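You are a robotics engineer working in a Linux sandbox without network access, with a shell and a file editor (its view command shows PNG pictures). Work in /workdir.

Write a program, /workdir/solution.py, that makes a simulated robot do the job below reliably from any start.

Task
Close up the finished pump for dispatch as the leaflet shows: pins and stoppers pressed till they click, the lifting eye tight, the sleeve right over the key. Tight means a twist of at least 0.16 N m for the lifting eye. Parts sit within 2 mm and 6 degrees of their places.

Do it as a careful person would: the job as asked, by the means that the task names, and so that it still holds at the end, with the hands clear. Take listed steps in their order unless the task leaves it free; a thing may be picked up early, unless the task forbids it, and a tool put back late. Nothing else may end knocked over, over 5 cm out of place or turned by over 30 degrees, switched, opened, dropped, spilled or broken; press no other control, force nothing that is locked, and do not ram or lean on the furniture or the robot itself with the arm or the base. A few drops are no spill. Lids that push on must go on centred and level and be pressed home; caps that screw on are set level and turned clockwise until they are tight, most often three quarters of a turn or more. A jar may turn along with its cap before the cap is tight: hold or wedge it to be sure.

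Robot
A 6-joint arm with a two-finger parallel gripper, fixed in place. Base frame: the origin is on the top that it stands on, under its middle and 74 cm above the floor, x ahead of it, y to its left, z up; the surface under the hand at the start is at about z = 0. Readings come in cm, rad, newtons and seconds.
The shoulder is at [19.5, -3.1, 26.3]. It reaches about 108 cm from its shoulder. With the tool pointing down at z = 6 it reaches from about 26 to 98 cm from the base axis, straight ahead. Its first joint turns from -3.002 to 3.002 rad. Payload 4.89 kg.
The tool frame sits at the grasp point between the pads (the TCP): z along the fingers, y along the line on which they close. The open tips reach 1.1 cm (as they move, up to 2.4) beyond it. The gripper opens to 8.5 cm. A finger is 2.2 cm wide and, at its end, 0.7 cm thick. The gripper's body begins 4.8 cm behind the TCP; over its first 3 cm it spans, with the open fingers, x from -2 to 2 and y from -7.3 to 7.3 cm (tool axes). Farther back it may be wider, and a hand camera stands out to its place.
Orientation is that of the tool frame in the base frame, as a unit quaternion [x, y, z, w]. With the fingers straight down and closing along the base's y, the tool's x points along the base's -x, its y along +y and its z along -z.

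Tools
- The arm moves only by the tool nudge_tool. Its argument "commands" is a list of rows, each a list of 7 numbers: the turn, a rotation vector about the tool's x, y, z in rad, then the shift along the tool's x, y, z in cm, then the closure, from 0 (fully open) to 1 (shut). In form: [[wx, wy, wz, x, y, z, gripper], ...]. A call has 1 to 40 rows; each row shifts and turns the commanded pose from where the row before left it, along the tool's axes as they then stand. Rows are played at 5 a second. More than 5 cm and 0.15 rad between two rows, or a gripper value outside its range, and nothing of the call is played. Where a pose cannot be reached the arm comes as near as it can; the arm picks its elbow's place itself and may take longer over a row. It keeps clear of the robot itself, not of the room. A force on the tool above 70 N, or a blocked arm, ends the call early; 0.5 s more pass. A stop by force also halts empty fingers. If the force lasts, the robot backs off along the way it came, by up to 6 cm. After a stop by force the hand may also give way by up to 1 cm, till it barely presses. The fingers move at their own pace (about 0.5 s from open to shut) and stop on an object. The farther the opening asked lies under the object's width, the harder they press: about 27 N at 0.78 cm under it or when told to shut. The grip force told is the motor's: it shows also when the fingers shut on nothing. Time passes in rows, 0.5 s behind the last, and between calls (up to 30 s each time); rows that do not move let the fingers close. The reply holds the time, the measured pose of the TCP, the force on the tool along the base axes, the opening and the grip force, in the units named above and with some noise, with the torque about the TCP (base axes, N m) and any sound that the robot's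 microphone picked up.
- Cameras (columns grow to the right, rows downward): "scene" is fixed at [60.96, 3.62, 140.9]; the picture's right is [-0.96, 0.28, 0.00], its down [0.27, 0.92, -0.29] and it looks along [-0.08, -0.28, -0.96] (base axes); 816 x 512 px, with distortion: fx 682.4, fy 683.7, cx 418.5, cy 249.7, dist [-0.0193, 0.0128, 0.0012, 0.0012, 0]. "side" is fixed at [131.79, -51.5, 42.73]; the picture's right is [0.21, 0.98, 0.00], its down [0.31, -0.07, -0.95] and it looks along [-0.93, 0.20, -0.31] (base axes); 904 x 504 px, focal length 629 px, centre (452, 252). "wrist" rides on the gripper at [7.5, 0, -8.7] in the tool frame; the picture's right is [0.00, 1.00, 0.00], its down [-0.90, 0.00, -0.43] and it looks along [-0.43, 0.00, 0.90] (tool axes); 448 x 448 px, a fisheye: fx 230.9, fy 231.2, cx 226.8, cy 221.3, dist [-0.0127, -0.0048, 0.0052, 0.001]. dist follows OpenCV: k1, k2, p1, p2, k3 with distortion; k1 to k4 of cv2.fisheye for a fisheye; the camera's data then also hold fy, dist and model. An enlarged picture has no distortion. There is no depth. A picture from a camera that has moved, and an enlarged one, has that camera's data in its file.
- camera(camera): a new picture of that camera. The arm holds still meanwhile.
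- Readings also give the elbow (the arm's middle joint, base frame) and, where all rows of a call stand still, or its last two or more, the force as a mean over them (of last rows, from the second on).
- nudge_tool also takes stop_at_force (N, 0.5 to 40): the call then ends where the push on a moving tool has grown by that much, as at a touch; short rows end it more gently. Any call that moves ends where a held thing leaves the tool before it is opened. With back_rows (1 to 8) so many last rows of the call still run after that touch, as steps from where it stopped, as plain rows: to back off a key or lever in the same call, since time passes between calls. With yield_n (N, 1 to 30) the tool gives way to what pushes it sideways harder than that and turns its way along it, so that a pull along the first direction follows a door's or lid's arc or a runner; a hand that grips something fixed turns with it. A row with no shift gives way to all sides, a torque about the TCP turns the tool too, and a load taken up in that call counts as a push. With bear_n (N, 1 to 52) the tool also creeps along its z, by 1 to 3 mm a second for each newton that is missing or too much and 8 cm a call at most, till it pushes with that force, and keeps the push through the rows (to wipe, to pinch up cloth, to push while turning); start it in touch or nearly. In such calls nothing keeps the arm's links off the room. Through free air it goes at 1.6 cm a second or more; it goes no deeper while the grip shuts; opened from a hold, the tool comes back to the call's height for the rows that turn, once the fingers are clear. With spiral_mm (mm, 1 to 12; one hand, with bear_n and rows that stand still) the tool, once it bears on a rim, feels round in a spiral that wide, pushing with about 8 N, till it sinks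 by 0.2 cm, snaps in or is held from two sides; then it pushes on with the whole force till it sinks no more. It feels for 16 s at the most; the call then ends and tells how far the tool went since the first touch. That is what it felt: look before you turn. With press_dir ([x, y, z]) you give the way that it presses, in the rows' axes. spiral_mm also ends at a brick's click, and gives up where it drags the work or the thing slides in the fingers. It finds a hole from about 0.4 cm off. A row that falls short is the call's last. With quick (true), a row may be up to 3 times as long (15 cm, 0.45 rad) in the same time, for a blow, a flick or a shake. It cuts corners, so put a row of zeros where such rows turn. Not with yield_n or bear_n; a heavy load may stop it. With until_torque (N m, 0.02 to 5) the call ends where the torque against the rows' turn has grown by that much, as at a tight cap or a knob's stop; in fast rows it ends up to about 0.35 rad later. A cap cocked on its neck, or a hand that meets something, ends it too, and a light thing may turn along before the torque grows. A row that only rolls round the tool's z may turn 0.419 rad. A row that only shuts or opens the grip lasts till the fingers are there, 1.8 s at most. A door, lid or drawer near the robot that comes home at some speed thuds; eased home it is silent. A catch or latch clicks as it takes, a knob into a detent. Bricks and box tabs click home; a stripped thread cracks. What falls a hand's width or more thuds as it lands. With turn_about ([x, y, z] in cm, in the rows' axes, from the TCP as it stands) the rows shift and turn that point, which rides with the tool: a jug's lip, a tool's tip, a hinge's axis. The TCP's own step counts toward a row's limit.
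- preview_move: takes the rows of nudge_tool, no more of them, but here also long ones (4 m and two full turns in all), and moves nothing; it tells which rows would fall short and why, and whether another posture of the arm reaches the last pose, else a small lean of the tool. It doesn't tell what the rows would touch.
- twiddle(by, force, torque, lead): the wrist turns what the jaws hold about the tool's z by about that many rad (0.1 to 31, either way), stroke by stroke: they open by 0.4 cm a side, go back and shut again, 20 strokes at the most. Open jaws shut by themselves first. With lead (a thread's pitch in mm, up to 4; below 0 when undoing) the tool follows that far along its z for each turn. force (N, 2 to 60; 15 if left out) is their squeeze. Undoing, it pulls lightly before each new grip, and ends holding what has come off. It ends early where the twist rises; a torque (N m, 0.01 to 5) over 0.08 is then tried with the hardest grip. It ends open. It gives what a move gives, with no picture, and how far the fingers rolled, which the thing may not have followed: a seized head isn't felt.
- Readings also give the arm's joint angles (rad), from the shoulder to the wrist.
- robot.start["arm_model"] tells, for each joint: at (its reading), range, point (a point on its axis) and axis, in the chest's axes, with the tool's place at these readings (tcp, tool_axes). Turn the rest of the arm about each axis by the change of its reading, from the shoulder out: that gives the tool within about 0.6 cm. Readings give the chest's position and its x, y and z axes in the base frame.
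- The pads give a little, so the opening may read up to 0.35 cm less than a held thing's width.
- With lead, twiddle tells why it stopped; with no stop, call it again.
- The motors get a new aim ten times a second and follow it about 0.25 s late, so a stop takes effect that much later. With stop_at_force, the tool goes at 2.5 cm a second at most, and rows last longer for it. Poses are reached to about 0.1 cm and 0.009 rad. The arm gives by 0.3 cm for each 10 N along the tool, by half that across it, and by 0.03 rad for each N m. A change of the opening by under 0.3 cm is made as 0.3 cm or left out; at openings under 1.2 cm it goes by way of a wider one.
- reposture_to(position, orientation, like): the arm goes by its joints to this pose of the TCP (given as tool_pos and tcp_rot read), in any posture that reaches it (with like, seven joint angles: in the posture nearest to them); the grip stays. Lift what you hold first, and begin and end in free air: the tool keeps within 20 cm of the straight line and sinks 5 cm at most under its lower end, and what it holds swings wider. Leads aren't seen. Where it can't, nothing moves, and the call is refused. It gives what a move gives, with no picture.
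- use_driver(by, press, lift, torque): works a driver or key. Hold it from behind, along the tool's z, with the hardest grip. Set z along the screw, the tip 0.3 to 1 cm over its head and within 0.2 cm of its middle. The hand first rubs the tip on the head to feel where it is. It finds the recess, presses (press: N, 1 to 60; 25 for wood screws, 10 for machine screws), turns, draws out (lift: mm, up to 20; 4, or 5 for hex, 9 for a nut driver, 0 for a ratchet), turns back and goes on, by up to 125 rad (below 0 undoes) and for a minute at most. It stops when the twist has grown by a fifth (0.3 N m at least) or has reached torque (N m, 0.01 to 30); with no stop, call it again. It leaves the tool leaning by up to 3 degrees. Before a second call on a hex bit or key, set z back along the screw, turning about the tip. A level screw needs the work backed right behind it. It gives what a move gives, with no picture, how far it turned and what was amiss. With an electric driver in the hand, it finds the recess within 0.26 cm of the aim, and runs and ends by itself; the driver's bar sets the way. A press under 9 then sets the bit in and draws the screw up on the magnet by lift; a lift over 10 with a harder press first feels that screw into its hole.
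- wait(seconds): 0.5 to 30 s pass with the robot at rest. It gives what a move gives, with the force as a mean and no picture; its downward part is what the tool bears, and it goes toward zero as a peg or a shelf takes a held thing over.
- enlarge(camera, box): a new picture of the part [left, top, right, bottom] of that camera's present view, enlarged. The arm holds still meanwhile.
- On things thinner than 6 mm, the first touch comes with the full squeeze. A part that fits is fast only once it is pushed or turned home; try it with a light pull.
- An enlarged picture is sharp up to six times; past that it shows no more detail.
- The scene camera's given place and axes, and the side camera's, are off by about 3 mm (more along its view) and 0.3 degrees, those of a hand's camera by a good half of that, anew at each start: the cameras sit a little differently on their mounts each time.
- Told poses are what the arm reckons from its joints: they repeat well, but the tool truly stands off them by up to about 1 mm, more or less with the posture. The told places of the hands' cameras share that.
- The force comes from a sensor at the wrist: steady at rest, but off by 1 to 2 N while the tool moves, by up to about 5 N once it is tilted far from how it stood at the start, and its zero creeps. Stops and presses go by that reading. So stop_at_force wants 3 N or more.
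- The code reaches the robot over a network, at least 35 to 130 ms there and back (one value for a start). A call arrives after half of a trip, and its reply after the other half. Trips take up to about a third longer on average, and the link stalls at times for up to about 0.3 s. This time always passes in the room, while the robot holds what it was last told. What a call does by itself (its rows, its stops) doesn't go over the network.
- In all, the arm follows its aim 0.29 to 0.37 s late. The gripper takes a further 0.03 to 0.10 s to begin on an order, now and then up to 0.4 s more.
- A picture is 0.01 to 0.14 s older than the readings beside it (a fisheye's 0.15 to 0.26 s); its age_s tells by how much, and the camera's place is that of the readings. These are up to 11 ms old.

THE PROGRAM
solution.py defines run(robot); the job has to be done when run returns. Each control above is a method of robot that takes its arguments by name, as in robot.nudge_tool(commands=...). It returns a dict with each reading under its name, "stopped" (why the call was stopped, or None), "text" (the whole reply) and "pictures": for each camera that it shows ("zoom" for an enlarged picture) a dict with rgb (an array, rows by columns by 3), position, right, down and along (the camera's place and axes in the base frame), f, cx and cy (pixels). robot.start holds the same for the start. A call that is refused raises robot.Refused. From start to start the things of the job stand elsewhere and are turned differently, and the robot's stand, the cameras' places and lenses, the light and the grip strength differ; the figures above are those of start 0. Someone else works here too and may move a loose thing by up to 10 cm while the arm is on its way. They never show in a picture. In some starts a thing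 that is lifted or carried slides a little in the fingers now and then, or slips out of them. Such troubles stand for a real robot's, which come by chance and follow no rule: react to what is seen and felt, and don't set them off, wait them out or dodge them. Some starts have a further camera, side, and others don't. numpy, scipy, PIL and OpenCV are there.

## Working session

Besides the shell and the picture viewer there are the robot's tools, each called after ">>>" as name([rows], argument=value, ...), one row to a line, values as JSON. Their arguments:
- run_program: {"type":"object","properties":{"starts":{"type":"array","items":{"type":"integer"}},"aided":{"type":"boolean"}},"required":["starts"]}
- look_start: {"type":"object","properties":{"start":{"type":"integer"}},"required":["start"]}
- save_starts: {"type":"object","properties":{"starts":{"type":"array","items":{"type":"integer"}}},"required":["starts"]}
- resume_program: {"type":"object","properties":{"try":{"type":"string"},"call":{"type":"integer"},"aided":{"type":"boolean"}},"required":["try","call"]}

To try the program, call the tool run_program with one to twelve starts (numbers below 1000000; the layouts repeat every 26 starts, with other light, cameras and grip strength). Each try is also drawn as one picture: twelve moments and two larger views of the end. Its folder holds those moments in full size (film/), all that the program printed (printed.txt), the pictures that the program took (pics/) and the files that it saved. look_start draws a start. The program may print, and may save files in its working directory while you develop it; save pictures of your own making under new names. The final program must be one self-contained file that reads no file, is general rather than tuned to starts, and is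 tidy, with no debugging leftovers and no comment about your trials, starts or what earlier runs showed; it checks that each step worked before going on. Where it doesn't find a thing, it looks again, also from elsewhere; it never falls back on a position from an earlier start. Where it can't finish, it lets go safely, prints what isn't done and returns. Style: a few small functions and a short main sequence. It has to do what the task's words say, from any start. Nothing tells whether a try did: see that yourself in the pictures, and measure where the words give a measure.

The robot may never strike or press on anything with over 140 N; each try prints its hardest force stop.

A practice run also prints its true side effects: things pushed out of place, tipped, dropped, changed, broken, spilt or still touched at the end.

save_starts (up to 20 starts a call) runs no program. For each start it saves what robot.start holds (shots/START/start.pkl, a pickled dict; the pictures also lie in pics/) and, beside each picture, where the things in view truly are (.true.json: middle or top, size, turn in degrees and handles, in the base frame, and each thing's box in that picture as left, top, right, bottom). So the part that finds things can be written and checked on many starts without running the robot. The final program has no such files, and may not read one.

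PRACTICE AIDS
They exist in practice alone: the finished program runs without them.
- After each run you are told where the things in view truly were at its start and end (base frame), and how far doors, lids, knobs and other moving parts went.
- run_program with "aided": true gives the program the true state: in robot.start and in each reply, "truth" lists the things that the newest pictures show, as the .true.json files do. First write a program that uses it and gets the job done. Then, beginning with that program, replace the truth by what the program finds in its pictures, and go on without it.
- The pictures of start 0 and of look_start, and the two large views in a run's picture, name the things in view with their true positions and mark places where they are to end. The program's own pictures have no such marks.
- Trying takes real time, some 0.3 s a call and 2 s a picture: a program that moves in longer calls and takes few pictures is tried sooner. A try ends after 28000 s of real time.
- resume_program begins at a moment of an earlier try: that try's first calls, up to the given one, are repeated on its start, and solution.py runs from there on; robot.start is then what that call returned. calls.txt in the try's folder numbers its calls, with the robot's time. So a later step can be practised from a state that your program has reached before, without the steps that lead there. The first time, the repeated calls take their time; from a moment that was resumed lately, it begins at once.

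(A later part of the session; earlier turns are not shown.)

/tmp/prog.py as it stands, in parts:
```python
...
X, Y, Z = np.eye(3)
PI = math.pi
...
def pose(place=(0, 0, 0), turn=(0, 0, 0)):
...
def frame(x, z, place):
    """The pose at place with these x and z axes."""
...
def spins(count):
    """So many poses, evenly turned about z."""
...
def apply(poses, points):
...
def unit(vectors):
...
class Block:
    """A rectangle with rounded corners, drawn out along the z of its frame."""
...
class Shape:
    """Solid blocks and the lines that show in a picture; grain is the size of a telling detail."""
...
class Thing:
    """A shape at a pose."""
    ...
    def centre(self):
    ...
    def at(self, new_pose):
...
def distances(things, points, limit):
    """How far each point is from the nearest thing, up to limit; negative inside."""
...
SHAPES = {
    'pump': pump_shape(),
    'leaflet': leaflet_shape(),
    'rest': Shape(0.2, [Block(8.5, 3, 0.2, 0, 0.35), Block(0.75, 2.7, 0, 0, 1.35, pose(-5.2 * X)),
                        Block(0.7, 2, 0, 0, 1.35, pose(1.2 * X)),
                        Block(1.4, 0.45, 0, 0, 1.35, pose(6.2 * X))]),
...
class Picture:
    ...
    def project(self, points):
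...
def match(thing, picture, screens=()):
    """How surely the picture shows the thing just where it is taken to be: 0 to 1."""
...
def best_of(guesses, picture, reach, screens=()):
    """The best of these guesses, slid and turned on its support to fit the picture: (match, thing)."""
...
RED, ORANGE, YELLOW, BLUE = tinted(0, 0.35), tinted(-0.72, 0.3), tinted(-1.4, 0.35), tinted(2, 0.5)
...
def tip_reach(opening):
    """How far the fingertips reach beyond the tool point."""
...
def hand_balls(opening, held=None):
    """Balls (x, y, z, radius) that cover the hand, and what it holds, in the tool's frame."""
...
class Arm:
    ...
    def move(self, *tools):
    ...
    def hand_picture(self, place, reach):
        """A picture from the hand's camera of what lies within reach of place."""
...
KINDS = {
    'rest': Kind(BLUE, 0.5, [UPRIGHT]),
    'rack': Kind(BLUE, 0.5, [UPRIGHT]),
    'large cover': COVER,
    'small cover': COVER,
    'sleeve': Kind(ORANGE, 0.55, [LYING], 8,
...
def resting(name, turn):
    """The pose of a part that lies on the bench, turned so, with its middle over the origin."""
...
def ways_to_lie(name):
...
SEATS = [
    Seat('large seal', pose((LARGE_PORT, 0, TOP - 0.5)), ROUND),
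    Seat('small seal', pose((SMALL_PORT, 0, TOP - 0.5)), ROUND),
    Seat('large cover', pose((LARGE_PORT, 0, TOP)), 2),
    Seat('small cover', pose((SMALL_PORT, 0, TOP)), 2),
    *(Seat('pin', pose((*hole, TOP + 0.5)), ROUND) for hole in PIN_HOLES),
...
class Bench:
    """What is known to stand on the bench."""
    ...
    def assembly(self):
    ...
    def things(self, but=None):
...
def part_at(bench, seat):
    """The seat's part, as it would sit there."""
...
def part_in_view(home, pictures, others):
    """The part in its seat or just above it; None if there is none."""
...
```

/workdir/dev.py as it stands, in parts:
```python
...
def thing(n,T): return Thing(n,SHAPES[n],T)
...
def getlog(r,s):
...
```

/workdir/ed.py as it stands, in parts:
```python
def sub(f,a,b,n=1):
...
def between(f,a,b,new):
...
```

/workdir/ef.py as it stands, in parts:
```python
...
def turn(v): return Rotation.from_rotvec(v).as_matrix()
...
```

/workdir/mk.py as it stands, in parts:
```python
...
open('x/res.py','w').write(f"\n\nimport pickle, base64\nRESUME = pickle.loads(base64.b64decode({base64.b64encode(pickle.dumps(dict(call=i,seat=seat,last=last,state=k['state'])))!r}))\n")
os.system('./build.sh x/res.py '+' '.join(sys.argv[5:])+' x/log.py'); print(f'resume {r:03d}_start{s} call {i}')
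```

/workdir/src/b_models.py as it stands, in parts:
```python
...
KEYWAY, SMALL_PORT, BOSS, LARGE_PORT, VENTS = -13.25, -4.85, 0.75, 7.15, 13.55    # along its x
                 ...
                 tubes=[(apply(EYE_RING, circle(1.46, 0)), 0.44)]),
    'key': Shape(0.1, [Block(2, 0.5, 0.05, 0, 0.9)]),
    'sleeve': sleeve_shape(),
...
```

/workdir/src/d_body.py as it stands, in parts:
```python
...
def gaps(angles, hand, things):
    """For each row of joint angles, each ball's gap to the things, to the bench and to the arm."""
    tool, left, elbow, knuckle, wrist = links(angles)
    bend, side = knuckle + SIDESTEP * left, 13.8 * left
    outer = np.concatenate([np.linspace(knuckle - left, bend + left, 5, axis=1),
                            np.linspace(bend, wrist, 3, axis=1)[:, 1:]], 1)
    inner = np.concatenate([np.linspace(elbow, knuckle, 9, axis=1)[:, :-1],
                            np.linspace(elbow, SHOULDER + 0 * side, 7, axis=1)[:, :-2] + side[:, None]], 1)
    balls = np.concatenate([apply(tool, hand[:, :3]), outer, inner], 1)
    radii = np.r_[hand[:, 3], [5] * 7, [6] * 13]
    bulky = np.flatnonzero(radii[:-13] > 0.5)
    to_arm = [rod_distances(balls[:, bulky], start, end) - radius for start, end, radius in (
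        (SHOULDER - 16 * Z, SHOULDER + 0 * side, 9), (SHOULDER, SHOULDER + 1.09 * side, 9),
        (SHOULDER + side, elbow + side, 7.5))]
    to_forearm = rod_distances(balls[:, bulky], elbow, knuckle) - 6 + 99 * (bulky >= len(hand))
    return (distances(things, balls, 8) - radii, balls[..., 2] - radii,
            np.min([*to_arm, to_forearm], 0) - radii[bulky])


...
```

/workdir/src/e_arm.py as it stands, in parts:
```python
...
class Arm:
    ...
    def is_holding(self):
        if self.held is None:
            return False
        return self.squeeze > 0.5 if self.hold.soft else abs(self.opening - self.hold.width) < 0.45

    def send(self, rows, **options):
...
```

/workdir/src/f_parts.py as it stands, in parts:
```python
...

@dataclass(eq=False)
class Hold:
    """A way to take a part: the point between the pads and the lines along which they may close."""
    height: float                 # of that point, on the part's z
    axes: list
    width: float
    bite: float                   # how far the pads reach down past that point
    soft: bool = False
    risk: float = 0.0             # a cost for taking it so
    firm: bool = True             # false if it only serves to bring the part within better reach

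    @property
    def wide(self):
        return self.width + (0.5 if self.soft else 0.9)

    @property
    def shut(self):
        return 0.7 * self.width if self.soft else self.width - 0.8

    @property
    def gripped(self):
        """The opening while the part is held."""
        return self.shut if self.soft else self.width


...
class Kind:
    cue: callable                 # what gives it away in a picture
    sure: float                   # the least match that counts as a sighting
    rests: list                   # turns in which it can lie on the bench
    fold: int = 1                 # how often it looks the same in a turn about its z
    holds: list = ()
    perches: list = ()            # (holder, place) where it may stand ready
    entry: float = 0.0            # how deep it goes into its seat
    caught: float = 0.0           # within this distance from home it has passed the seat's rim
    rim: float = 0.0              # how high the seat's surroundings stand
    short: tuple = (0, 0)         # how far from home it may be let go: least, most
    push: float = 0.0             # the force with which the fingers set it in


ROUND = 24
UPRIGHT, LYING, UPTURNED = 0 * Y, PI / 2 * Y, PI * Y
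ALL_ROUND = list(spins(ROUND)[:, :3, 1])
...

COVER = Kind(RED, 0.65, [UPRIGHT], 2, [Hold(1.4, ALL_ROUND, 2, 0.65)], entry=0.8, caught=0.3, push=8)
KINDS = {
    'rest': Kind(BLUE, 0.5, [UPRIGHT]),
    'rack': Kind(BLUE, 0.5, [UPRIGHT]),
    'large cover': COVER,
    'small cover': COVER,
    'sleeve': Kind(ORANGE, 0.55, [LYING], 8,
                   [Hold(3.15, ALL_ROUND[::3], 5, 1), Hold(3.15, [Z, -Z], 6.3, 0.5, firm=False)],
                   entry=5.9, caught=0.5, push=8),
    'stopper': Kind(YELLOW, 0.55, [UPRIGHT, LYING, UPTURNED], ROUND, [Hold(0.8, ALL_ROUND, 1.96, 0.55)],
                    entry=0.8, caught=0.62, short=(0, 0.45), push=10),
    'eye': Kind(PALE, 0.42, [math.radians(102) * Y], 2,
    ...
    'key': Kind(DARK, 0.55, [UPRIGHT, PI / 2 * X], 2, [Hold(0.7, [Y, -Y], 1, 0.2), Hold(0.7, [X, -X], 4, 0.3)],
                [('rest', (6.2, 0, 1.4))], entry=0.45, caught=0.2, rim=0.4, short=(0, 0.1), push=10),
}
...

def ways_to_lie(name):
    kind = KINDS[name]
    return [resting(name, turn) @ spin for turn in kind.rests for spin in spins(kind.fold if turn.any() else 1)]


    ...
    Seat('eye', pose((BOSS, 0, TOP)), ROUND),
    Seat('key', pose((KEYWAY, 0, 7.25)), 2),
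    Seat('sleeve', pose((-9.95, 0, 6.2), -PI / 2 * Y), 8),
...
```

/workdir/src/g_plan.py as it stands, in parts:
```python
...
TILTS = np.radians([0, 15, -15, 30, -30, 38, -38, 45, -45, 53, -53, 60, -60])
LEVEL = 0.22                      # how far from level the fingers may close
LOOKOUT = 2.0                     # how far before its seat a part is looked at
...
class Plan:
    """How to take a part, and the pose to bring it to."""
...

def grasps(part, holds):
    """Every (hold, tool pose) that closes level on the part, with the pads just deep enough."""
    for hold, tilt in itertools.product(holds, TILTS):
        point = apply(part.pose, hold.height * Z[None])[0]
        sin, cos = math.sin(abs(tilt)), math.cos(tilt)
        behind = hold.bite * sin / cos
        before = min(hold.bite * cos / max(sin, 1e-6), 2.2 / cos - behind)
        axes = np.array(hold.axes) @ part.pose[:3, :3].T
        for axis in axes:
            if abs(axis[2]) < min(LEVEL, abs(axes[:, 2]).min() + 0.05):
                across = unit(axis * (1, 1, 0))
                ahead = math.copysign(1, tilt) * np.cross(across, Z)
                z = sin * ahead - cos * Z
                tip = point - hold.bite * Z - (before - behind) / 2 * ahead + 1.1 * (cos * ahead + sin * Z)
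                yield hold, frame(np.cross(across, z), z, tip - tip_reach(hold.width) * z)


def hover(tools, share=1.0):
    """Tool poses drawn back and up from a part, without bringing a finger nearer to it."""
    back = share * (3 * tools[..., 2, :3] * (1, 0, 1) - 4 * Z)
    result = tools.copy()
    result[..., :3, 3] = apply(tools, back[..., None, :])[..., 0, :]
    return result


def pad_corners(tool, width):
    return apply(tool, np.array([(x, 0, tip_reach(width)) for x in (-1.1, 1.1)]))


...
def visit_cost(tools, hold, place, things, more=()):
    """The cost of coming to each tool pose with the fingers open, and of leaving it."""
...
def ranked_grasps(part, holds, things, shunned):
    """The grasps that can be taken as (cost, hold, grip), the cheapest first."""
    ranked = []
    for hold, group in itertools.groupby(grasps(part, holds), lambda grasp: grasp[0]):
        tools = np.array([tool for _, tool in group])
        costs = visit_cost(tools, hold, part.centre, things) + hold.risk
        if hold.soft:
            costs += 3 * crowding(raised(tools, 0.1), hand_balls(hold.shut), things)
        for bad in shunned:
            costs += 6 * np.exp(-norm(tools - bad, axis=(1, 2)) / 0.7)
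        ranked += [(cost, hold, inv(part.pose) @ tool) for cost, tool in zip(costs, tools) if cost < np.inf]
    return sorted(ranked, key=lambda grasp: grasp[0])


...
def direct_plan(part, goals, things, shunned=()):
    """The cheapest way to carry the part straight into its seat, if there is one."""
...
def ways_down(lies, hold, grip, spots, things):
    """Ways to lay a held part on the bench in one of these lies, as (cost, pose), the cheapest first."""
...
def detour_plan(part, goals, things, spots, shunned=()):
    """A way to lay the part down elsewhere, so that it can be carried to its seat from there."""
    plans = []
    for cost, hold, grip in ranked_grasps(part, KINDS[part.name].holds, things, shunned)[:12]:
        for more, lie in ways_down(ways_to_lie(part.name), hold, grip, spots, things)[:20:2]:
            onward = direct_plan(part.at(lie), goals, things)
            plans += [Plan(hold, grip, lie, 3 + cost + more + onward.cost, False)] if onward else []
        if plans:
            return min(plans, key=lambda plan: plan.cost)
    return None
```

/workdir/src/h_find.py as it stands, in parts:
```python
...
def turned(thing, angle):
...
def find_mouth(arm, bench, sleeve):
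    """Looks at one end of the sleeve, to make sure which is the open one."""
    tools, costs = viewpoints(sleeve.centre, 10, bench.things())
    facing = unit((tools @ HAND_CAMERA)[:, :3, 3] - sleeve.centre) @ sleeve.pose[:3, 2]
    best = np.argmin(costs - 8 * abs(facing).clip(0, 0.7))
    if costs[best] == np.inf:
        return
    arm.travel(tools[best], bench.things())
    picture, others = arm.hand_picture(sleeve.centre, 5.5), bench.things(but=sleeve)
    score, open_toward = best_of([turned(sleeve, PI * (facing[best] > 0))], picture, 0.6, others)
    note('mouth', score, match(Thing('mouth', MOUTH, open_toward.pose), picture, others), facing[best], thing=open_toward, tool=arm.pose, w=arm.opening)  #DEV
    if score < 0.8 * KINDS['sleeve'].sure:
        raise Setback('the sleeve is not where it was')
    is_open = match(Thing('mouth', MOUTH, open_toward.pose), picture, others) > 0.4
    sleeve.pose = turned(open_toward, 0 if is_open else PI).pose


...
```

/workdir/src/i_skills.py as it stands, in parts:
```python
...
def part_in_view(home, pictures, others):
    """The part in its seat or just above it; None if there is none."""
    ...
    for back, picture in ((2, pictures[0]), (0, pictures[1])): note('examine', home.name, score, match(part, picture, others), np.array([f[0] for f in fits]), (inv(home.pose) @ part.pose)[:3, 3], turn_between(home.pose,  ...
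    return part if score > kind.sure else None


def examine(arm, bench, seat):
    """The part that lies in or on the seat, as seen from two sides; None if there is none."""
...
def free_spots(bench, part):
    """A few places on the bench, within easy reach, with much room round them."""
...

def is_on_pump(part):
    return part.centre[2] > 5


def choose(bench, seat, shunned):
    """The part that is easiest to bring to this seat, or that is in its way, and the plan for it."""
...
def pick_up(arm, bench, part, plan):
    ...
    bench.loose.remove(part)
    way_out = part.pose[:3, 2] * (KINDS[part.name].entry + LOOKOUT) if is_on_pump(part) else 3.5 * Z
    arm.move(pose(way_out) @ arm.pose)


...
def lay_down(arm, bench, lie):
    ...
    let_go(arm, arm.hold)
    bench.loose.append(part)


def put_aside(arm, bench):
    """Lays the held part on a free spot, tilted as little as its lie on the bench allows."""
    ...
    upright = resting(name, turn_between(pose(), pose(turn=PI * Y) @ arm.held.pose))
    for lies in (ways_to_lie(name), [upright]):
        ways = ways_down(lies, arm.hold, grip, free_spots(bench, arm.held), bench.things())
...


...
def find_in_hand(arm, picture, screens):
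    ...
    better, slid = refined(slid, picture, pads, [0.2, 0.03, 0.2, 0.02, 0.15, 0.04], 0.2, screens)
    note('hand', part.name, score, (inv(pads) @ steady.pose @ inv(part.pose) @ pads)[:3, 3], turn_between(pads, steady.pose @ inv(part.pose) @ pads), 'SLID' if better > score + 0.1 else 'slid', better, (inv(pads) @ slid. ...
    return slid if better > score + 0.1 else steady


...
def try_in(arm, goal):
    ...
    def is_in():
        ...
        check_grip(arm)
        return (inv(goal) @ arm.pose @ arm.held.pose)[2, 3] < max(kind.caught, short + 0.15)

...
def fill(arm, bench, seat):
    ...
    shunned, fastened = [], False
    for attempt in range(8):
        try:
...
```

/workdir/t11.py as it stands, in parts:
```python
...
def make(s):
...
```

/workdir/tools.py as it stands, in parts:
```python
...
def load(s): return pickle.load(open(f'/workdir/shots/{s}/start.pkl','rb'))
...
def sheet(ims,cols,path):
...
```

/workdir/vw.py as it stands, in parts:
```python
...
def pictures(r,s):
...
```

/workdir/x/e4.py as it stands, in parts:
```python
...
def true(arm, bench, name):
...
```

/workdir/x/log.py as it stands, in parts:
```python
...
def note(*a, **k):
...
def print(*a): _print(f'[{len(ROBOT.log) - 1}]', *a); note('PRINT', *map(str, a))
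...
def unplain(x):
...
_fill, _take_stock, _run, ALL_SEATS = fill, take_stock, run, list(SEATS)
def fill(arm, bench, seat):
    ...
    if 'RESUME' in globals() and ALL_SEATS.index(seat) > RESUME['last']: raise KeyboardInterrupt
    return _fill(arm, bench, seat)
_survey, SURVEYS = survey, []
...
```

```bash
cd /workdir; export OPENBLAS_NUM_THREADS=1; cp -r src /tmp/src_c5; python - <<'E'
import json
t=json.load(open('shots/0/pics/000_scene.true.json')) if __import__('os').path.exists('shots/0/pics/000_scene.true.json') else None
import glob; f=glob.glob('shots/*/**/*scene*.true.json',recursive=True)[0]; t=json.load(open(f)); 
for x in (t if isinstance(t,list) else t.get('things',t)): print(x if x['name'] in('shaft key',) or 'pump' in x['name'] else x['name'])
E
python - <<'E'
from vw import *
ims=[]
for s in (0,12):
  for i,a,k,p in pictures('024',s):
    if a[0] in('examine','hover') and a[1]=='key' and i<694:
        im=cv2.resize(p.rgb.astype(np.uint8),None,fx=2.4,fy=2.4,interpolation=cv2.INTER_CUBIC); c=p.project(k['thing'].centre)*2.4
        im=cv2.getRectSubPix(im,(520,520),(float(c[0]),float(c[1]))); ims.append(((im/255.)**0.6*255).astype(np.uint8))
sheet(ims,3,'v/a.png')
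E
```

```text
large port seal
large port cover
small port seal
small port cover
{'name': 'shaft key', 'centre': [57.7, -7.5, 1.9], 'size': [4.0, 1.0, 0.9], 'yaw': 9.0, 'tilt': 0, 'foot_top_z': [1.4, 2.3], 'box': [456, 212, 474, 221]}
shaft sleeve
push pin
push pin
push pin
push pin
push pin
push pin
dust stopper
dust stopper
lifting eye
seal rest
```

View /workdir/v/a.png

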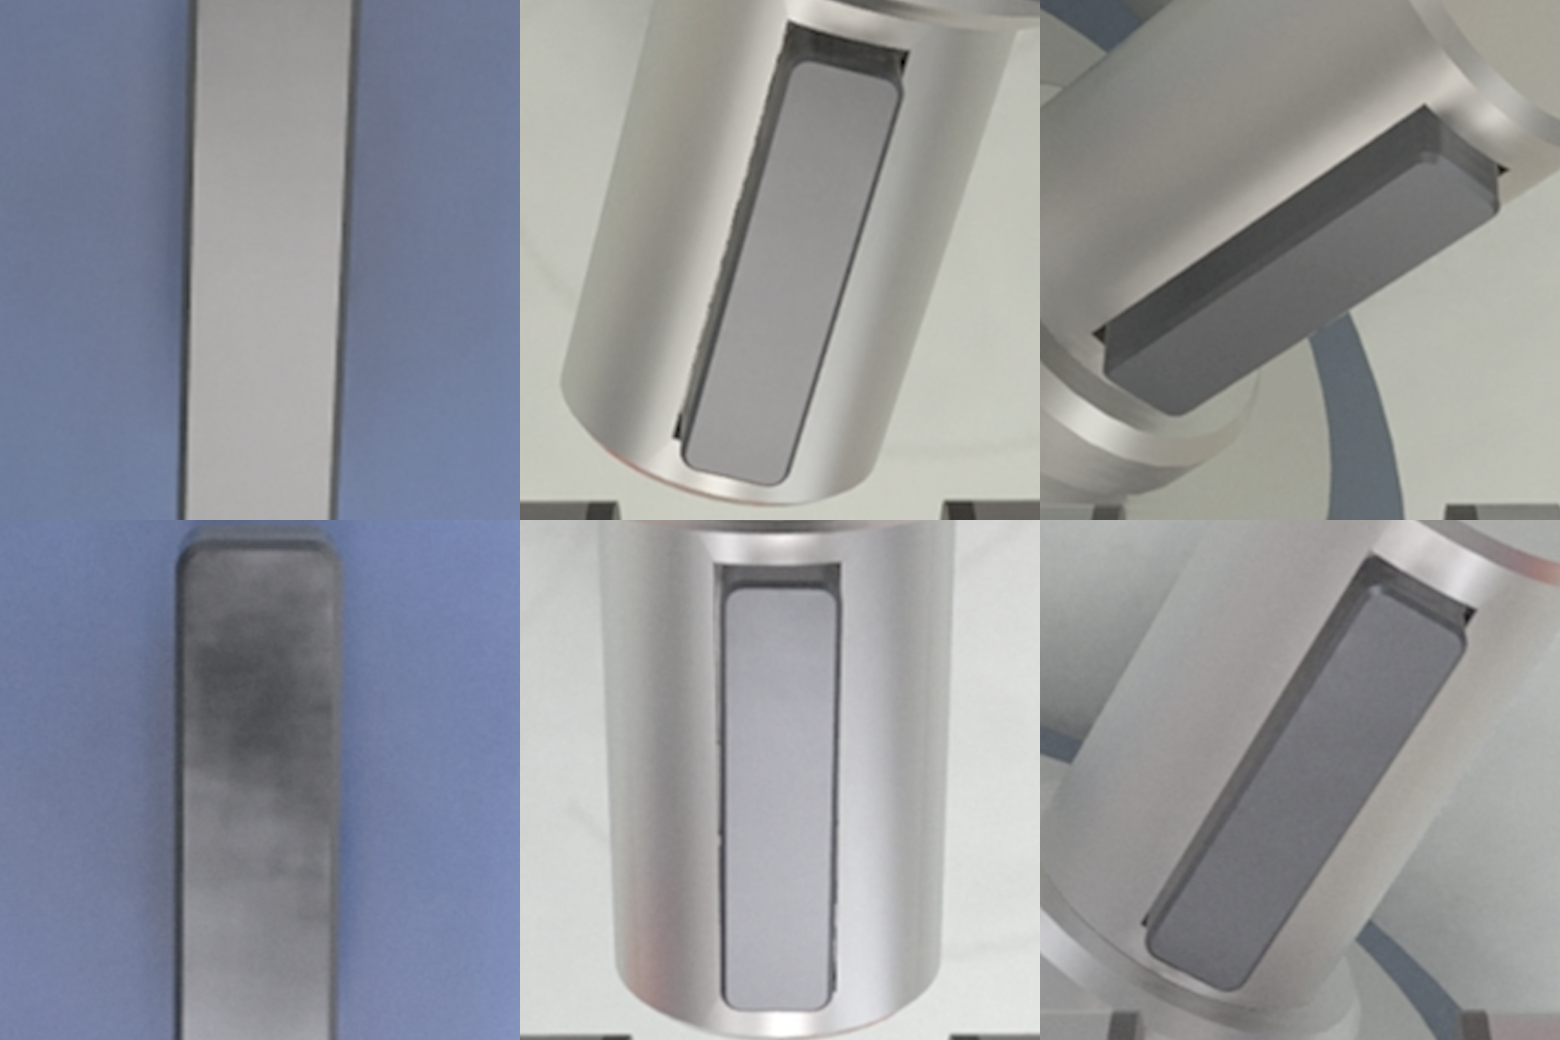

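```bash
cd /workdir; export OPENBLAS_NUM_THREADS=1; python - <<'E'
from vw import *
data=[]
for s in (0,12):
  L,N=getlog('024',s); N=unplain(N); st=[(i,k['state']) for i,a,k in N if 'state' in k]; B=Bench(**st[13][1]['bench'])
  P=[(i,a,k,p) for i,a,k,p in pictures('024',s) if a[1]=='key' and i<700]
  data.append((B,P))
for name,shape in dict(old=SHAPES['key'],r2=Shape(0.1,[Block(2,0.5,0.2,0,0.9)]),r2b=Shape(0.1,[Block(2,0.5,0.2,0,0.9,bevel=0.05)]),r2c=Shape(0.1,[Block(2,0.5,0.2,0.05,0.85)],[Block(1.95,0.45,0.15,0,0.9)]),r25=Shape(0.1,[Block(2,0.5,0.25,0,0.9,bevel=0.05)]),r2g=Shape(0.15,[Block(2,0.5,0.2,0,0.9,bevel=0.05)])).items():
  SHAPES['key']=shape; print(name)
  for B,P in data:
    out=[]
    for i,a,k,p in P:
        t=Thing('key',shape,k['thing'].pose)
        if a[0] in('confirm','hover'): out.append(f"{a[0]} {best_of([t],p,0.3,[x for x in B.things() if x.name!='key'])[0]:.2f}")
    ex=[p for i,a,k,p in P if a[0]=='examine']; home=part_at(B,SEATS[13])
    for j in range(0,len(ex),2):
        KINDS['key'].sure=0; part=part_in_view(home,ex[j:j+2],B.assembly()); out.append(f"ex {[round(match(part,p,B.assembly()),2) for p in ex[j:j+2]]} {(inv(home.pose)@part.pose)[:3,3].round(2)}")
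    print('   ',' | '.join(out).replace('np.float64',''))
E
```

```text
old
    confirm 0.74 | confirm 0.75 | confirm 0.78 | confirm 0.77 | confirm 0.77 | confirm 0.77 | confirm 0.77 | confirm 0.77 | hover 0.72 | ex [(0.76), (0.26)] [0.   0.07 0.04] | ex [(0.8), (0.26)] [-0.04 -0.04  0.07]
    confirm 0.70 | hover 0.59 | ex [(0.89), (0.66)] [ 0.1  -0.03 -0.03]
r2
    confirm 0.84 | confirm 0.84 | confirm 0.84 | confirm 0.84 | confirm 0.84 | confirm 0.84 | confirm 0.85 | confirm 0.84 | hover 0.83 | ex [(0.76), (0.41)] [-0.    0.01  0.02] | ex [(0.84), (0.35)] [-0.03 -0.05  0.07]
    confirm 0.82 | hover 0.87 | ex [(0.82), (0.73)] [ 0.05 -0.02 -0.02]
r2b
    confirm 0.92 | confirm 0.91 | confirm 0.92 | confirm 0.92 | confirm 0.92 | confirm 0.92 | confirm 0.92 | confirm 0.92 | hover 0.93 | ex [(0.87), (0.55)] [0.01 0.   0.08] | ex [(0.88), (0.54)] [-0.04 -0.06  0.13]
    confirm 0.91 | hover 0.52 | ex [(0.88), (0.81)] [ 0.05 -0.03  0.03]
r2c
    confirm 0.85 | confirm 0.85 | confirm 0.87 | confirm 0.86 | confirm 0.86 | confirm 0.86 | confirm 0.86 | confirm 0.87 | hover 0.83 | ex [(0.86), (0.34)] [-0.04  0.    0.16] | ex [(0.87), (0.42)] [-0.04 -0.05  0.12]
    confirm 0.86 | hover 0.55 | ex [(0.87), (0.59)] [ 0.03 -0.02  0.02]
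r25
    confirm 0.88 | confirm 0.88 | confirm 0.89 | confirm 0.89 | confirm 0.89 | confirm 0.89 | confirm 0.89 | confirm 0.89 | hover 0.93 | ex [(0.91), (0.6)] [-0.01  0.    0.08] | ex [(0.87), (0.59)] [-0.03 -0.05  0.12]
    confirm 0.93 | hover 0.56 | ex [(0.83), (0.85)] [ 0.05 -0.03  0.03]
r2g
    confirm 0.89 | confirm 0.89 | confirm 0.90 | confirm 0.90 | confirm 0.90 | confirm 0.90 | confirm 0.90 | confirm 0.90 | hover 0.89 | ex [(0.88), (0.47)] [0.01 0.01 0.07] | ex [(0.81), (0.46)] [-0.03 -0.06  0.13]
    confirm 0.87 | hover 0.83 | ex [(0.83), (0.8)] [ 0.09 -0.02  0.02]
```

```bash
cd /workdir; export OPENBLAS_NUM_THREADS=1; cat ed.py; cat t11.py; python - <<'E'
from ed import *
sub('src/b_models.py',"Block(2, 0.5, 0.05, 0, 0.9)]","Block(2, 0.5, 0.2, 0, 0.9, bevel=0.05)]")
sub('src/f_parts.py',"pose((KEYWAY, 0, 7.25))","pose((KEYWAY, 0, 7.3))")
sub('src/d_body.py',"""    return (distances(things, balls, 8) - radii, balls""","""    housings = 1.8 * (np.arange(len(radii)) >= len(hand))
    return (distances(things, balls, 10) - radii - housings, balls""")
sub('src/e_arm.py',"""        return self.squeeze > 0.5 if self.hold.soft else abs(self.opening - self.hold.width) < 0.45
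""","""        if not self.hold.soft:
            return abs(self.opening - self.hold.width) < 0.45
        for _ in range(3):                            # a ring's push is faint, and may be missed once
            if self.squeeze > 0.35:
                return True
            self.send([np.zeros(6)])
        return False
""")
sub('src/f_parts.py',"""    firm: bool = True             # false if it only serves to bring the part within better reach
""","""    firm: bool = True             # false if it only serves to bring the part within better reach
    under: bool = False           # true if the fingers come from the part's underside
""")
sub('src/f_parts.py',"""    push: float = 0.0             # the force with which the fingers set it in
""","""    push: float = 0.0             # the force with which the fingers set it in
    lays: list = ()               # turns in which it is laid down, if not those in which it can lie
""")
between('src/f_parts.py',"COVER = Kind(","KINDS = {",'''def cover_kind(spigot, lean):
    """A cover can also lie on its knob; let go on its edge, with the spigot lower, it rights itself."""
    holds = [Hold(1.4, ALL_ROUND, 2, 0.65), Hold(-0.4, [Y, -Y], spigot, 0.3, firm=False, under=True)]
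    return Kind(RED, 0.65, [UPRIGHT, UPTURNED, math.radians(lean) * Y], 2, holds,
                entry=0.8, caught=0.3, push=8, lays=[UPRIGHT, PI / 3 * Y])


''')
sub('src/f_parts.py',"""    'large cover': COVER,
    'small cover': COVER,
    'sleeve': Kind(ORANGE, 0.55, [LYING], 8,""","""    'large cover': cover_kind(3.4, 139.4),
    'small cover': cover_kind(2, 128.3),
    'sleeve': Kind(ORANGE, 0.55, [LYING, UPRIGHT], 8,""")
sub('src/f_parts.py',"entry=5.9, caught=0.5, push=8),","entry=5.9, caught=0.5, push=8, lays=[LYING]),")
sub('src/f_parts.py',"""for turn in kind.rests for spin in spins(kind.fold if turn.any() else 1)]""","""for turn in kind.lays or kind.rests
            for spin in spins(kind.fold if turn.any() else 1)]""")
E
grep -n "KINDS = {" src/f_parts.py
```

```text
def sub(f,a,b,n=1):
    f='/workdir/src/'+f if '/' not in f else f
    s=open(f).read(); assert s.count(a)>=1,(f,a); open(f,'w').write(s.replace(a,b) if n==0 else s.replace(a,b,n))
def between(f,a,b,new):
    f='/workdir/src/'+f if '/' not in f else f
    s=open(f).read(); i=s.index(a); j=s.index(b,i+1) if b else len(s); open(f,'w').write(s[:i]+new+s[j:])
"""dry run of the planner: t11.py 'range(26)' """
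from dev import *
LAY=pickle.load(open('lay.pkl','rb'))
def tilt(T): return round(math.degrees(math.acos(np.clip(-T[2,2],-1,1))))
class Mock(Arm):
    def __init__(s):
        s.pose=s.aim=links(np.array([[0,0,1.5,1.5,PI/2,0]]))[0][0]; s.opening=8.5; s.held=s.hold=None; s.rows=0; s.force=0; s.stopped=None; s.clicks=0
    def play(s,tools,step=4.6,**o):
        if np.isnan(joints(tools)).any(): return False
        s.pose=s.aim=tools[-1]; s.rows+=len(tools); return True
    def grip(s,o): s.opening=max(o,0)
    def is_holding(s): return s.held is not None
def make(s):
    A=[thing(*a) for a in LAY[s]]; return Bench(A[0],[A[1]],A[2:],[],[t.centre[:2] for t in A[2:]])
def dry(s,verbose=False):
    bench=make(s); arm=Mock(); line=[]; t0=time.time()
    for seat in SEATS:
        tag=seat.name[0]+seat.name.split()[-1][:2]; t1=time.time()
        try:
            for k in range(3):
                part,plan=choose(bench,seat,[]); r=norm(part.centre[:2]-SHOULDER[:2])
                if plan.cost>5 or not plan.seated or k: line.append(f"{tag}{'' if plan.seated else '>'}{plan.cost:.1f}(w{plan.hold.width},{tilt(part.pose@plan.grip)},{tilt(plan.goal@plan.grip)})")
                arm.grip(plan.hold.wide); arm.travel(hover(part.pose@plan.grip),bench.things()); arm.move(part.pose@plan.grip); arm.grip(plan.hold.gripped)
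                arm.held,arm.hold=in_fingers(arm,part,plan.hold,plan.grip),plan.hold; bench.loose.remove(part); arm.move(raised(arm.pose,3.5))
                if plan.seated: break
                lay_down(arm,bench,plan.goal)
            else: raise Setback('loops')
            arm.travel(plan.goal@pose((KINDS[seat.name].entry+LOOKOUT)*Z)@plan.grip,bench.things())
            arm.move(plan.goal@pose(shortfall(seat.name,plan.hold,plan.grip)*Z)@plan.grip); let_go(arm,plan.hold)
            if seat.name in('pin','stopper'):
                arm.feel=lambda goal,f,step=0.1: (arm.move(raised(goal,1.18)),1.18)[1]
                press(arm,bench,seat); del arm.feel
                if tilt(arm.pose): line.append(f'press-tilt{tilt(arm.pose)}')
            home=part_at(bench,seat); pics=[]
            for _ in range(2):
                if not go_and_look(arm,home.centre,6+home.shape.radius,[*bench.things(),home],earlier=pics): line.append(tag+'NOVIEW')
                class P: eye=(arm.pose@HAND_CAMERA)[:3,3]
                pics.append(P)
            if seat.name=='eye':
                tool=next(t for _,t in grasps(home,KINDS['eye'].holds[:1])); c=crowding(tool@pose(turn=-joints(tool)[0,5]*Z)@np.array([pose(turn=a*Z) for a in np.linspace(-PI/2,PI/2,9)]),hand_balls(5.2),bench.things())
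                if c.max()>3: line.append(f'SCREW{c.max():.1f}')
        except Setback as e:
            import traceback; where=[f.name+str(f.lineno) for f in traceback.extract_tb(e.__traceback__)][:2]; line.append(str(where))
            c=[p for p in bench.loose if p.name==seat.name]; arm.held=None
            line.append(f"**{seat.name}: {e} {[(round(norm(p.centre[:2]-SHOULDER[:2])),len(ranked_grasps(p,KINDS[p.name].holds,bench.things(but=p),()))) for p in c]}**")
            arm.pose=Mock().pose
            if c and 'had' in str(e): bench.loose.remove(c[0])
        bench.fitted.append(thing(seat.name,seat.pose))
    print(s,' '.join(line),f'{time.time()-t0:.0f}s',flush=True)
if __name__=='__main__':
    for s in eval(sys.argv[1]): dry(s)
71:KINDS = {
```

```bash
cd /workdir; export OPENBLAS_NUM_THREADS=1; python - <<'E'
from ed import *
between('g_plan.py','def grasps(','def hover(','''def grasps(part, holds):
    """Every (hold, tool pose) that closes level on the part, with the pads just deep enough."""
    for hold, tilt in itertools.product(holds, TILTS):
        ground = part.pose @ pose(turn=UPTURNED) if hold.under else pose()
        lie = inv(ground) @ part.pose
        point = apply(lie, hold.height * Z[None])[0]
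        sin, cos = math.sin(abs(tilt)), math.cos(tilt)
        behind = hold.bite * sin / cos
        before = min(hold.bite * cos / max(sin, 1e-6), 2.2 / cos - behind)
        slopes = abs(np.array(hold.axes) @ part.pose[2, :3])
        for axis in np.array(hold.axes)[slopes < min(LEVEL, slopes.min() + 0.05)]:
            across = unit(lie[:3, :3] @ axis * (1, 1, 0))
            ahead = math.copysign(1, tilt) * np.cross(across, Z)
            z = sin * ahead - cos * Z
            tip = point - hold.bite * Z - (before - behind) / 2 * ahead + 1.1 * (cos * ahead + sin * Z)
            yield hold, ground @ frame(np.cross(across, z), z, tip - tip_reach(hold.width) * z)


def is_on_pump(part):
    return part.centre[2] > 5


def way_out(part):
    """The shift that takes a part clear of where it lies."""
    return pose(part.pose[:3, 2] * (KINDS[part.name].entry + LOOKOUT) if is_on_pump(part) else 3.5 * Z)


''')
sub('g_plan.py',"""        costs = visit_cost(tools, hold, part.centre, things) + hold.risk
""","""        costs = visit_cost(tools, hold, part.centre, things, [way_out(part) @ tools]) + hold.risk
        hand = hand_balls(hold.wide)
        costs[(distances([part], apply(tools, hand[:, :3]), 5) < hand[:, 3] - 0.05).any(1)] = np.inf
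""")
sub('g_plan.py',"""        for bad in shunned:
            costs += 6 * np.exp(-norm(tools - bad, axis=(1, 2)) / 0.7)
""","""        for bad, turn in itertools.product(shunned, spins(2)):
            costs += 6 * np.exp(-norm(tools - bad @ turn, axis=(1, 2)) / 0.7)
""")
sub('g_plan.py',"""    plans = []
    for cost, hold, grip in ranked_grasps(part, KINDS[part.name].holds, things, shunned)[:12]:
        for more, lie in ways_down(ways_to_lie(part.name), hold, grip, spots, things)[:20:2]:
""","""    plans, lies = [], ways_to_lie(part.name)
    for cost, hold, grip in ranked_grasps(part, KINDS[part.name].holds, things, shunned)[:40]:
        for more, lie in ways_down(lies, hold, grip, spots, things)[:20:2]:
""")
sub('i_skills.py','''def is_on_pump(part):
    return part.centre[2] > 5


''','')
sub('i_skills.py',"""    way_out = part.pose[:3, 2] * (KINDS[part.name].entry + LOOKOUT) if is_on_pump(part) else 3.5 * Z
    arm.move(pose(way_out) @ arm.pose)
""","""    arm.hand_picture(seen.centre, part.shape.radius + 3); note('ref', part.name, thing=arm.held.at(arm.pose @ arm.held.pose), tool=arm.pose, w=arm.opening)  #DEV
    arm.move(way_out(part) @ arm.pose)
""")
sub('i_skills.py',"    return part if score > kind.sure else None","    return part if score > kind.sure and (inv(home.pose) @ part.pose)[2, 3] > -0.25 else None")
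sub('i_skills.py',"    return slid if better > score + 0.1 else steady\n","    return steady\n")
sub('i_skills.py',"thing=slid if better > score + 0.1 else steady, tool","thing=steady, held=arm.held, tool")
sub('i_skills.py',"""        return (inv(goal) @ arm.pose @ arm.held.pose)[2, 3] < max(kind.caught, short + 0.15)""","""        *aside, out = (inv(goal) @ arm.pose @ arm.held.pose)[:3, 3]
        return norm(aside) < 0.5 and out < max(kind.caught, short + 0.15)""")
sub('i_skills.py',"for attempt in range(8):","for attempt in range(12):")
sub('h_find.py',"""    score, open_toward = best_of([turned(sleeve, PI * (facing[best] > 0))], picture, 0.6, others)
""","""    end_for_end = pose(2 * sleeve.shape.centre, PI * Y)
    open_toward = sleeve.at(sleeve.pose @ end_for_end) if facing[best] > 0 else sleeve
    score, open_toward = best_of([open_toward], picture, 0.6, others)
""")
sub('h_find.py',"""    sleeve.pose = turned(open_toward, 0 if is_open else PI).pose""","""    sleeve.pose = open_toward.pose if is_open else open_toward.pose @ end_for_end""")
s=open('t11.py').read().replace("def tilt(T)","def examine(*a): pass\nimport dev; dev.examine=examine; dev.note=lambda *a,**k:None\ndef tilt(T)",1); open('t11.py','w').write(s)
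s=open('x/log.py').read()
s=s.replace("    return _fill(arm, bench, seat)","    if seat.name == 'key': note('EMPTY', examine(arm, bench, seat) is None)\n    return _fill(arm, bench, seat)")
open('x/log.py','w').write(s)
E
cat > t12.py <<'E'
from t11 import *
for s in eval(sys.argv[1]):
  for name,si,turns in (('small cover',3,KINDS['small cover'].rests[1:]),('large cover',2,KINDS['large cover'].rests[1:]),('key',13,[PI/2*X]),('sleeve',14,[UPRIGHT,UPTURNED]),('stopper',10,[LYING,UPTURNED])):
    out=[]
    for turn in turns:
      for yaw in (0.3,1.5):
        bench=make(s); bench.fitted=[thing(x.name,x.pose) for x in SEATS[:si]]
        for x in SEATS[:si]: bench.loose.remove([p for p in bench.loose if p.name==x.name][0])
        ps=[p for p in bench.loose if p.name==name]; p=ps[0]
        for q in ps[1:]: bench.loose.remove(q)
        c=p.centre*(1,1,0) if name!='key' else free_spots(bench,p)[0]
        p.pose=pose(c,yaw*Z)@resting(name,turn); t0=time.time()
        try:
            part,plan=choose(bench,SEATS[si],[]); out.append(f"{plan.cost:.1f}{'' if plan.seated else '>'}(w{plan.hold.width},{tilt(part.pose@plan.grip)},{tilt(plan.goal@plan.grip)}) {time.time()-t0:.0f}s")
        except Setback as e: out.append(f'NONE {time.time()-t0:.0f}s')
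    print(s,name,' | '.join(out),flush=True)
E
(python t11.py 'range(0,26,2)' > /tmp/a.txt; python t12.py '[0,3]' >> /tmp/a.txt) & (python t11.py 'range(1,26,2)' > /tmp/b.txt; python t12.py '[7,12]' >> /tmp/b.txt); wait; cat /tmp/a.txt /tmp/b.txt
```

```text
Still running in the background as job /tmp/bash_jobs.1000/fb45d37468fd (pid 5275).
```

```bash
sleep 120; cat /tmp/a.txt /tmp/b.txt
```

```text
0 ppi6.5(w1.4,15,75) ppi>6.5(w1.4,15,15) ppi2.9(w1.4,30,60) 16s
2 ppi>6.4(w1.4,0,0) ppi2.8(w1.4,38,52) eey>8.3(w5.3,30,30) eey2.7(w3.8,38,64) 18s
4 ppi>6.9(w2.85,30,30) ppi3.0(w1.4,38,52) ppi>7.4(w2.85,38,38) ppi3.0(w1.4,38,52) ppi>8.1(w1.4,15,15) ppi3.1(w1.4,38,52) ppi>8.4(w2.85,15,5) ppi2.9(w1.4,30,60) eey>7.6(w5.3,45,45) eey2.4(w3.8,45,57) 46s
6 ppi>5.4(w2.85,0,0) ppi2.1(w1.4,15,75) ppi>5.9(w1.4,15,15) ppi2.5(w1.4,60,30) eey>5.7(w3.8,15,15) eey2.2(w3.8,45,57) 29s
8 eey>5.6(w3.8,15,15) eey2.2(w3.8,45,57) 18s
10 ppi>5.3(w2.85,0,0) ppi2.0(w1.4,60,30) ppi>5.8(w1.4,15,15) ppi2.3(w1.4,60,30) ssl>5.9(w5,30,30) ssl1.8(w5,0,45) 33s
12 ppi>6.3(w1.4,15,15) ppi2.9(w1.4,30,60) 17s
14 ppi>5.8(w2.85,30,30) ppi2.0(w1.4,60,30) eey>5.8(w5.3,15,15) eey2.4(w3.8,53,49) 17s
16 ppi>8.4(w2.85,30,0) ppi2.1(w1.4,60,30) eey>5.6(w5.3,15,15) eey2.2(w3.8,53,49) 22s
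18  13s
20 ppi>7.6(w1.4,15,15) ppi3.1(w1.4,30,60) ppi>8.8(w1.6,45,45) ppi2.8(w1.4,38,52) eey>8.7(w5.3,60,60) eey2.8(w3.8,38,64) 21s
22 ppi>5.3(w2.85,15,0) ppi2.0(w1.4,60,30) ppi>6.5(w2.85,30,30) ppi2.0(w1.4,60,30) eey>6.3(w5.3,30,30) eey2.4(w3.8,45,57) 25s
24 ppi>5.7(w2.85,0,0) ppi2.4(w1.4,15,75) eey>5.5(w5.3,0,0) eey2.2(w3.8,45,57) 21s
0 small cover NONE 0s | NONE 0s | NONE 0s | 5.4>(w2,38,30) 1s
0 large cover NONE 0s | NONE 0s | NONE 0s | NONE 0s
0 key NONE 3s | NONE 3s
0 sleeve 8.0>(w5,30,60) 1s | 8.0>(w5,30,60) 1s | 8.2>(w5,30,60) 1s | 8.2>(w5,30,60) 1s
1 ppi>6.6(w2.85,30,30) ppi2.6(w1.4,15,75) ppi>11.3(w2.85,15,15) ppi2.7(w1.4,15,75) ssl>5.6(w6.3,38,7) ssl1.9(w5,0,45) 21s
3 ppi>5.5(w2.85,15,0) ppi2.2(w1.4,60,30) 18s
5 eey>5.7(w3.8,15,15) eey2.4(w3.8,45,57) ssl>5.4(w6.3,15,15) ssl1.7(w5,0,45) 22s
7 ppi>5.7(w2.85,15,15) ppi2.3(w1.4,60,30) ssl5.6(w5,0,45) 19s
9 ppi>5.4(w2.85,0,0) ppi2.0(w1.4,60,30) ppi>5.4(w2.85,15,0) ppi2.1(w1.4,60,30) eey>5.6(w3.8,15,15) eey2.1(w3.8,53,49) 30s
11 ppi5.1(w1.4,30,60) ppi6.8(w1.4,30,60) ppi>6.3(w1.4,0,0) ppi3.0(w1.4,38,52) ppi>7.2(w2.85,38,7) ppi2.8(w1.4,45,45) ssl>6.7(w6.3,0,0) ssl3.4(w5,15,15) 25s
13 ppi>5.8(w2.85,38,8) ppi2.1(w1.4,60,30) eey>5.6(w5.3,15,15) eey2.1(w3.8,53,49) 20s
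15 ppi>5.2(w2.85,0,0) ppi1.9(w1.4,60,30) ppi>5.4(w2.85,15,15) ppi2.0(w1.4,60,30) ppi>5.5(w2.85,15,5) ppi2.0(w1.4,60,30) eey>6.3(w3.8,30,30) eey2.4(w3.8,45,57) 40s
17 ppi>9.5(w2.85,15,5) ppi2.0(w1.4,60,30) eey>5.9(w3.8,15,15) eey2.3(w3.8,45,57) ssl>5.4(w6.3,30,15) ssl1.7(w5,0,45) 19s
19 ppi>6.6(w2.85,30,0) ppi3.0(w1.4,38,52) eey>5.6(w5.3,15,15) eey2.2(w3.8,53,49) 19s
21 ppi>6.2(w2.85,15,5) ppi2.8(w1.4,45,45) 17s
23 ppi>6.1(w2.85,0,0) ppi2.6(w1.4,60,30) ppi>5.5(w2.85,15,5) ppi2.1(w1.4,15,75) ppi>6.6(w2.85,38,38) ppi2.3(w1.4,60,30) ssl>6.0(w5,38,38) ssl1.9(w5,0,45) 30s
25 ppi>5.3(w2.85,0,0) ppi1.9(w1.4,60,30) ppi>6.2(w2.85,30,30) ppi2.3(w1.4,60,30) ppi>5.4(w2.85,0,0) ppi2.2(w1.4,15,75) ppi>6.6(w2.85,30,30) ppi2.8(w1.4,15,75) eey>7.5(w5.3,38,38) eey3.2(w3.8,38,64) 40s
7 small cover NONE 0s | NONE 0s | 6.1>(w2,38,30) 1s | NONE 0s
7 large cover NONE 0s | NONE 0s | 7.0>(w3.4,19,60) 0s | NONE 0s
7 key NONE 6s | NONE 2s
7 sleeve 6.7>(w5,38,52) 1s | 6.4>(w5,30,60) 1s | 6.8>(w5,38,52) 1s | 6.6>(w5,30,60) 1s
```

```bash
cd /workdir; export OPENBLAS_NUM_THREADS=1; kill -- -$(cat /tmp/bash_jobs.1000/fb45d37468fd/pid); python - <<'E'
from ed import *
between('g_plan.py','    plans, lies = [], ways_to_lie(part.name)',None,'''    lies = ways_to_lie(part.name)
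    options = ((cost, hold, grip, ways_down(lies, hold, grip, spots, things))
               for cost, hold, grip in ranked_grasps(part, KINDS[part.name].holds, things, shunned))
    for cost, hold, grip, ways in itertools.islice((option for option in options if option[3]), 12):
        plans = [Plan(hold, grip, lie, 3 + cost + more + onward.cost, False) for more, lie in ways[:20:2]
                 if (onward := direct_plan(settled(part.at(lie)), goals, things))]
        if plans:
            return min(plans, key=lambda plan: plan.cost)
    return None
''')
between('f_parts.py','def ways_to_lie(','@dataclass(eq=False)\nclass Seat','''def ways_to_lie(name, turns):
    return [resting(name, turn) @ spin for turn in turns for spin in spins(KINDS[name].fold if turn.any() else 1)]


def settled(part):
    """The part as it comes to lie when it is let go on the bench, tipping as little as it can."""
    lies = spins(72)[:, None] @ np.array(ways_to_lie(part.name, KINDS[part.name].rests))
    lie = min(lies.reshape(-1, 4, 4), key=lambda lie: norm((lie - part.pose)[:3, :3]))
    return part.at(pose(part.centre * (1, 1, 0)) @ lie)


''')
sub('f_parts.py',"    lays: list = ()               # turns in which it is laid down, if not those in which it can lie\n","    lays: list = ()               # turns in which it is laid down, if not those in which it can lie\n\n    def __post_init__(self):\n        self.lays = self.lays or self.rests\n")
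sub('g_plan.py',"lies = ways_to_lie(part.name)","lies = ways_to_lie(part.name, KINDS[part.name].lays)")
sub('i_skills.py',"for lies in (ways_to_lie(name), [upright]):","for lies in (ways_to_lie(name, KINDS[name].lays), [upright]):")
sub('i_skills.py',"    bench.loose.append(part)\n\n\ndef put_aside","    bench.loose.append(settled(part))\n\n\ndef put_aside")
sub('f_parts.py',"entry=0.8, caught=0.62, short=(0, 0.45), push=10),","entry=0.8, caught=0.62, short=(0, 0.45), push=10, lays=[UPRIGHT, LYING]),")
sub('f_parts.py',"short=(0, 0.1), push=10),","short=(0, 0.1), push=10,\n                lays=[UPRIGHT]),")
E
(timeout 500 python t12.py '[0,3]' > /tmp/a.txt 2>&1) & (timeout 500 python t12.py '[7,12]' > /tmp/b.txt 2>&1); wait; cat /tmp/a.txt /tmp/b.txt
```

```text
0 small cover NONE 0s | NONE 0s | 7.1>(w2,8,60) 0s | 7.1>(w2,8,60) 0s
0 large cover NONE 0s | NONE 0s | 7.1>(w3.4,19,60) 0s | 7.0>(w3.4,19,60) 0s
0 key NONE 0s | NONE 0s
0 sleeve 8.0>(w5,30,60) 1s | 8.0>(w5,30,60) 1s | 8.2>(w5,30,60) 1s | 8.2>(w5,30,60) 1s
0 stopper NONE 5s | 7.3>(w1.96,30,60) 4s | NONE 5s | NONE 4s
3 small cover NONE 0s | NONE 0s | 4.2>(w2,38,30) 2s | 5.4>(w2,8,60) 1s
3 large cover NONE 0s | NONE 0s | 5.2>(w3.4,19,60) 0s | 9.1>(w3.4,19,60) 0s
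3 key 6.2>(w4,60,30) 1s | 9.0>(w4,60,30) 1s
3 sleeve 6.3>(w5,30,60) 1s | 6.8>(w5,38,52) 1s | 6.6>(w5,30,60) 1s | 6.9>(w5,38,52) 1s
3 stopper 3.3(w1.96,0,90) 0s | 2.7(w1.96,0,90) 0s | 9.5>(w1.96,45,45) 1s | 9.6>(w1.96,45,45) 1s
7 small cover NONE 0s | NONE 0s | 4.1>(w2,38,30) 2s | 5.4>(w2,8,60) 1s
7 large cover NONE 0s | NONE 0s | 5.3>(w3.4,19,60) 0s | NONE 0s
7 key NONE 0s | NONE 0s
7 sleeve 6.7>(w5,38,52) 1s | 6.4>(w5,30,60) 1s | 6.8>(w5,38,52) 1s | 6.6>(w5,30,60) 1s
7 stopper 3.4(w1.96,0,90) 0s | 2.9(w1.96,0,90) 0s | 9.3>(w1.96,45,45) 1s | 9.3>(w1.96,45,45) 1s
12 small cover NONE 0s | NONE 0s | 6.6>(w2,8,60) 0s | 6.5>(w2,8,60) 0s
12 large cover NONE 0s | NONE 0s | NONE 0s | 5.8>(w3.4,19,60) 0s
12 key NONE 0s | NONE 0s
12 sleeve 6.3>(w5,30,60) 1s | 6.3>(w5,30,60) 1s | 6.3>(w5,30,60) 1s | 6.3>(w5,30,60) 1s
12 stopper NONE 8s | NONE 7s | NONE 7s | NONE 7s
```

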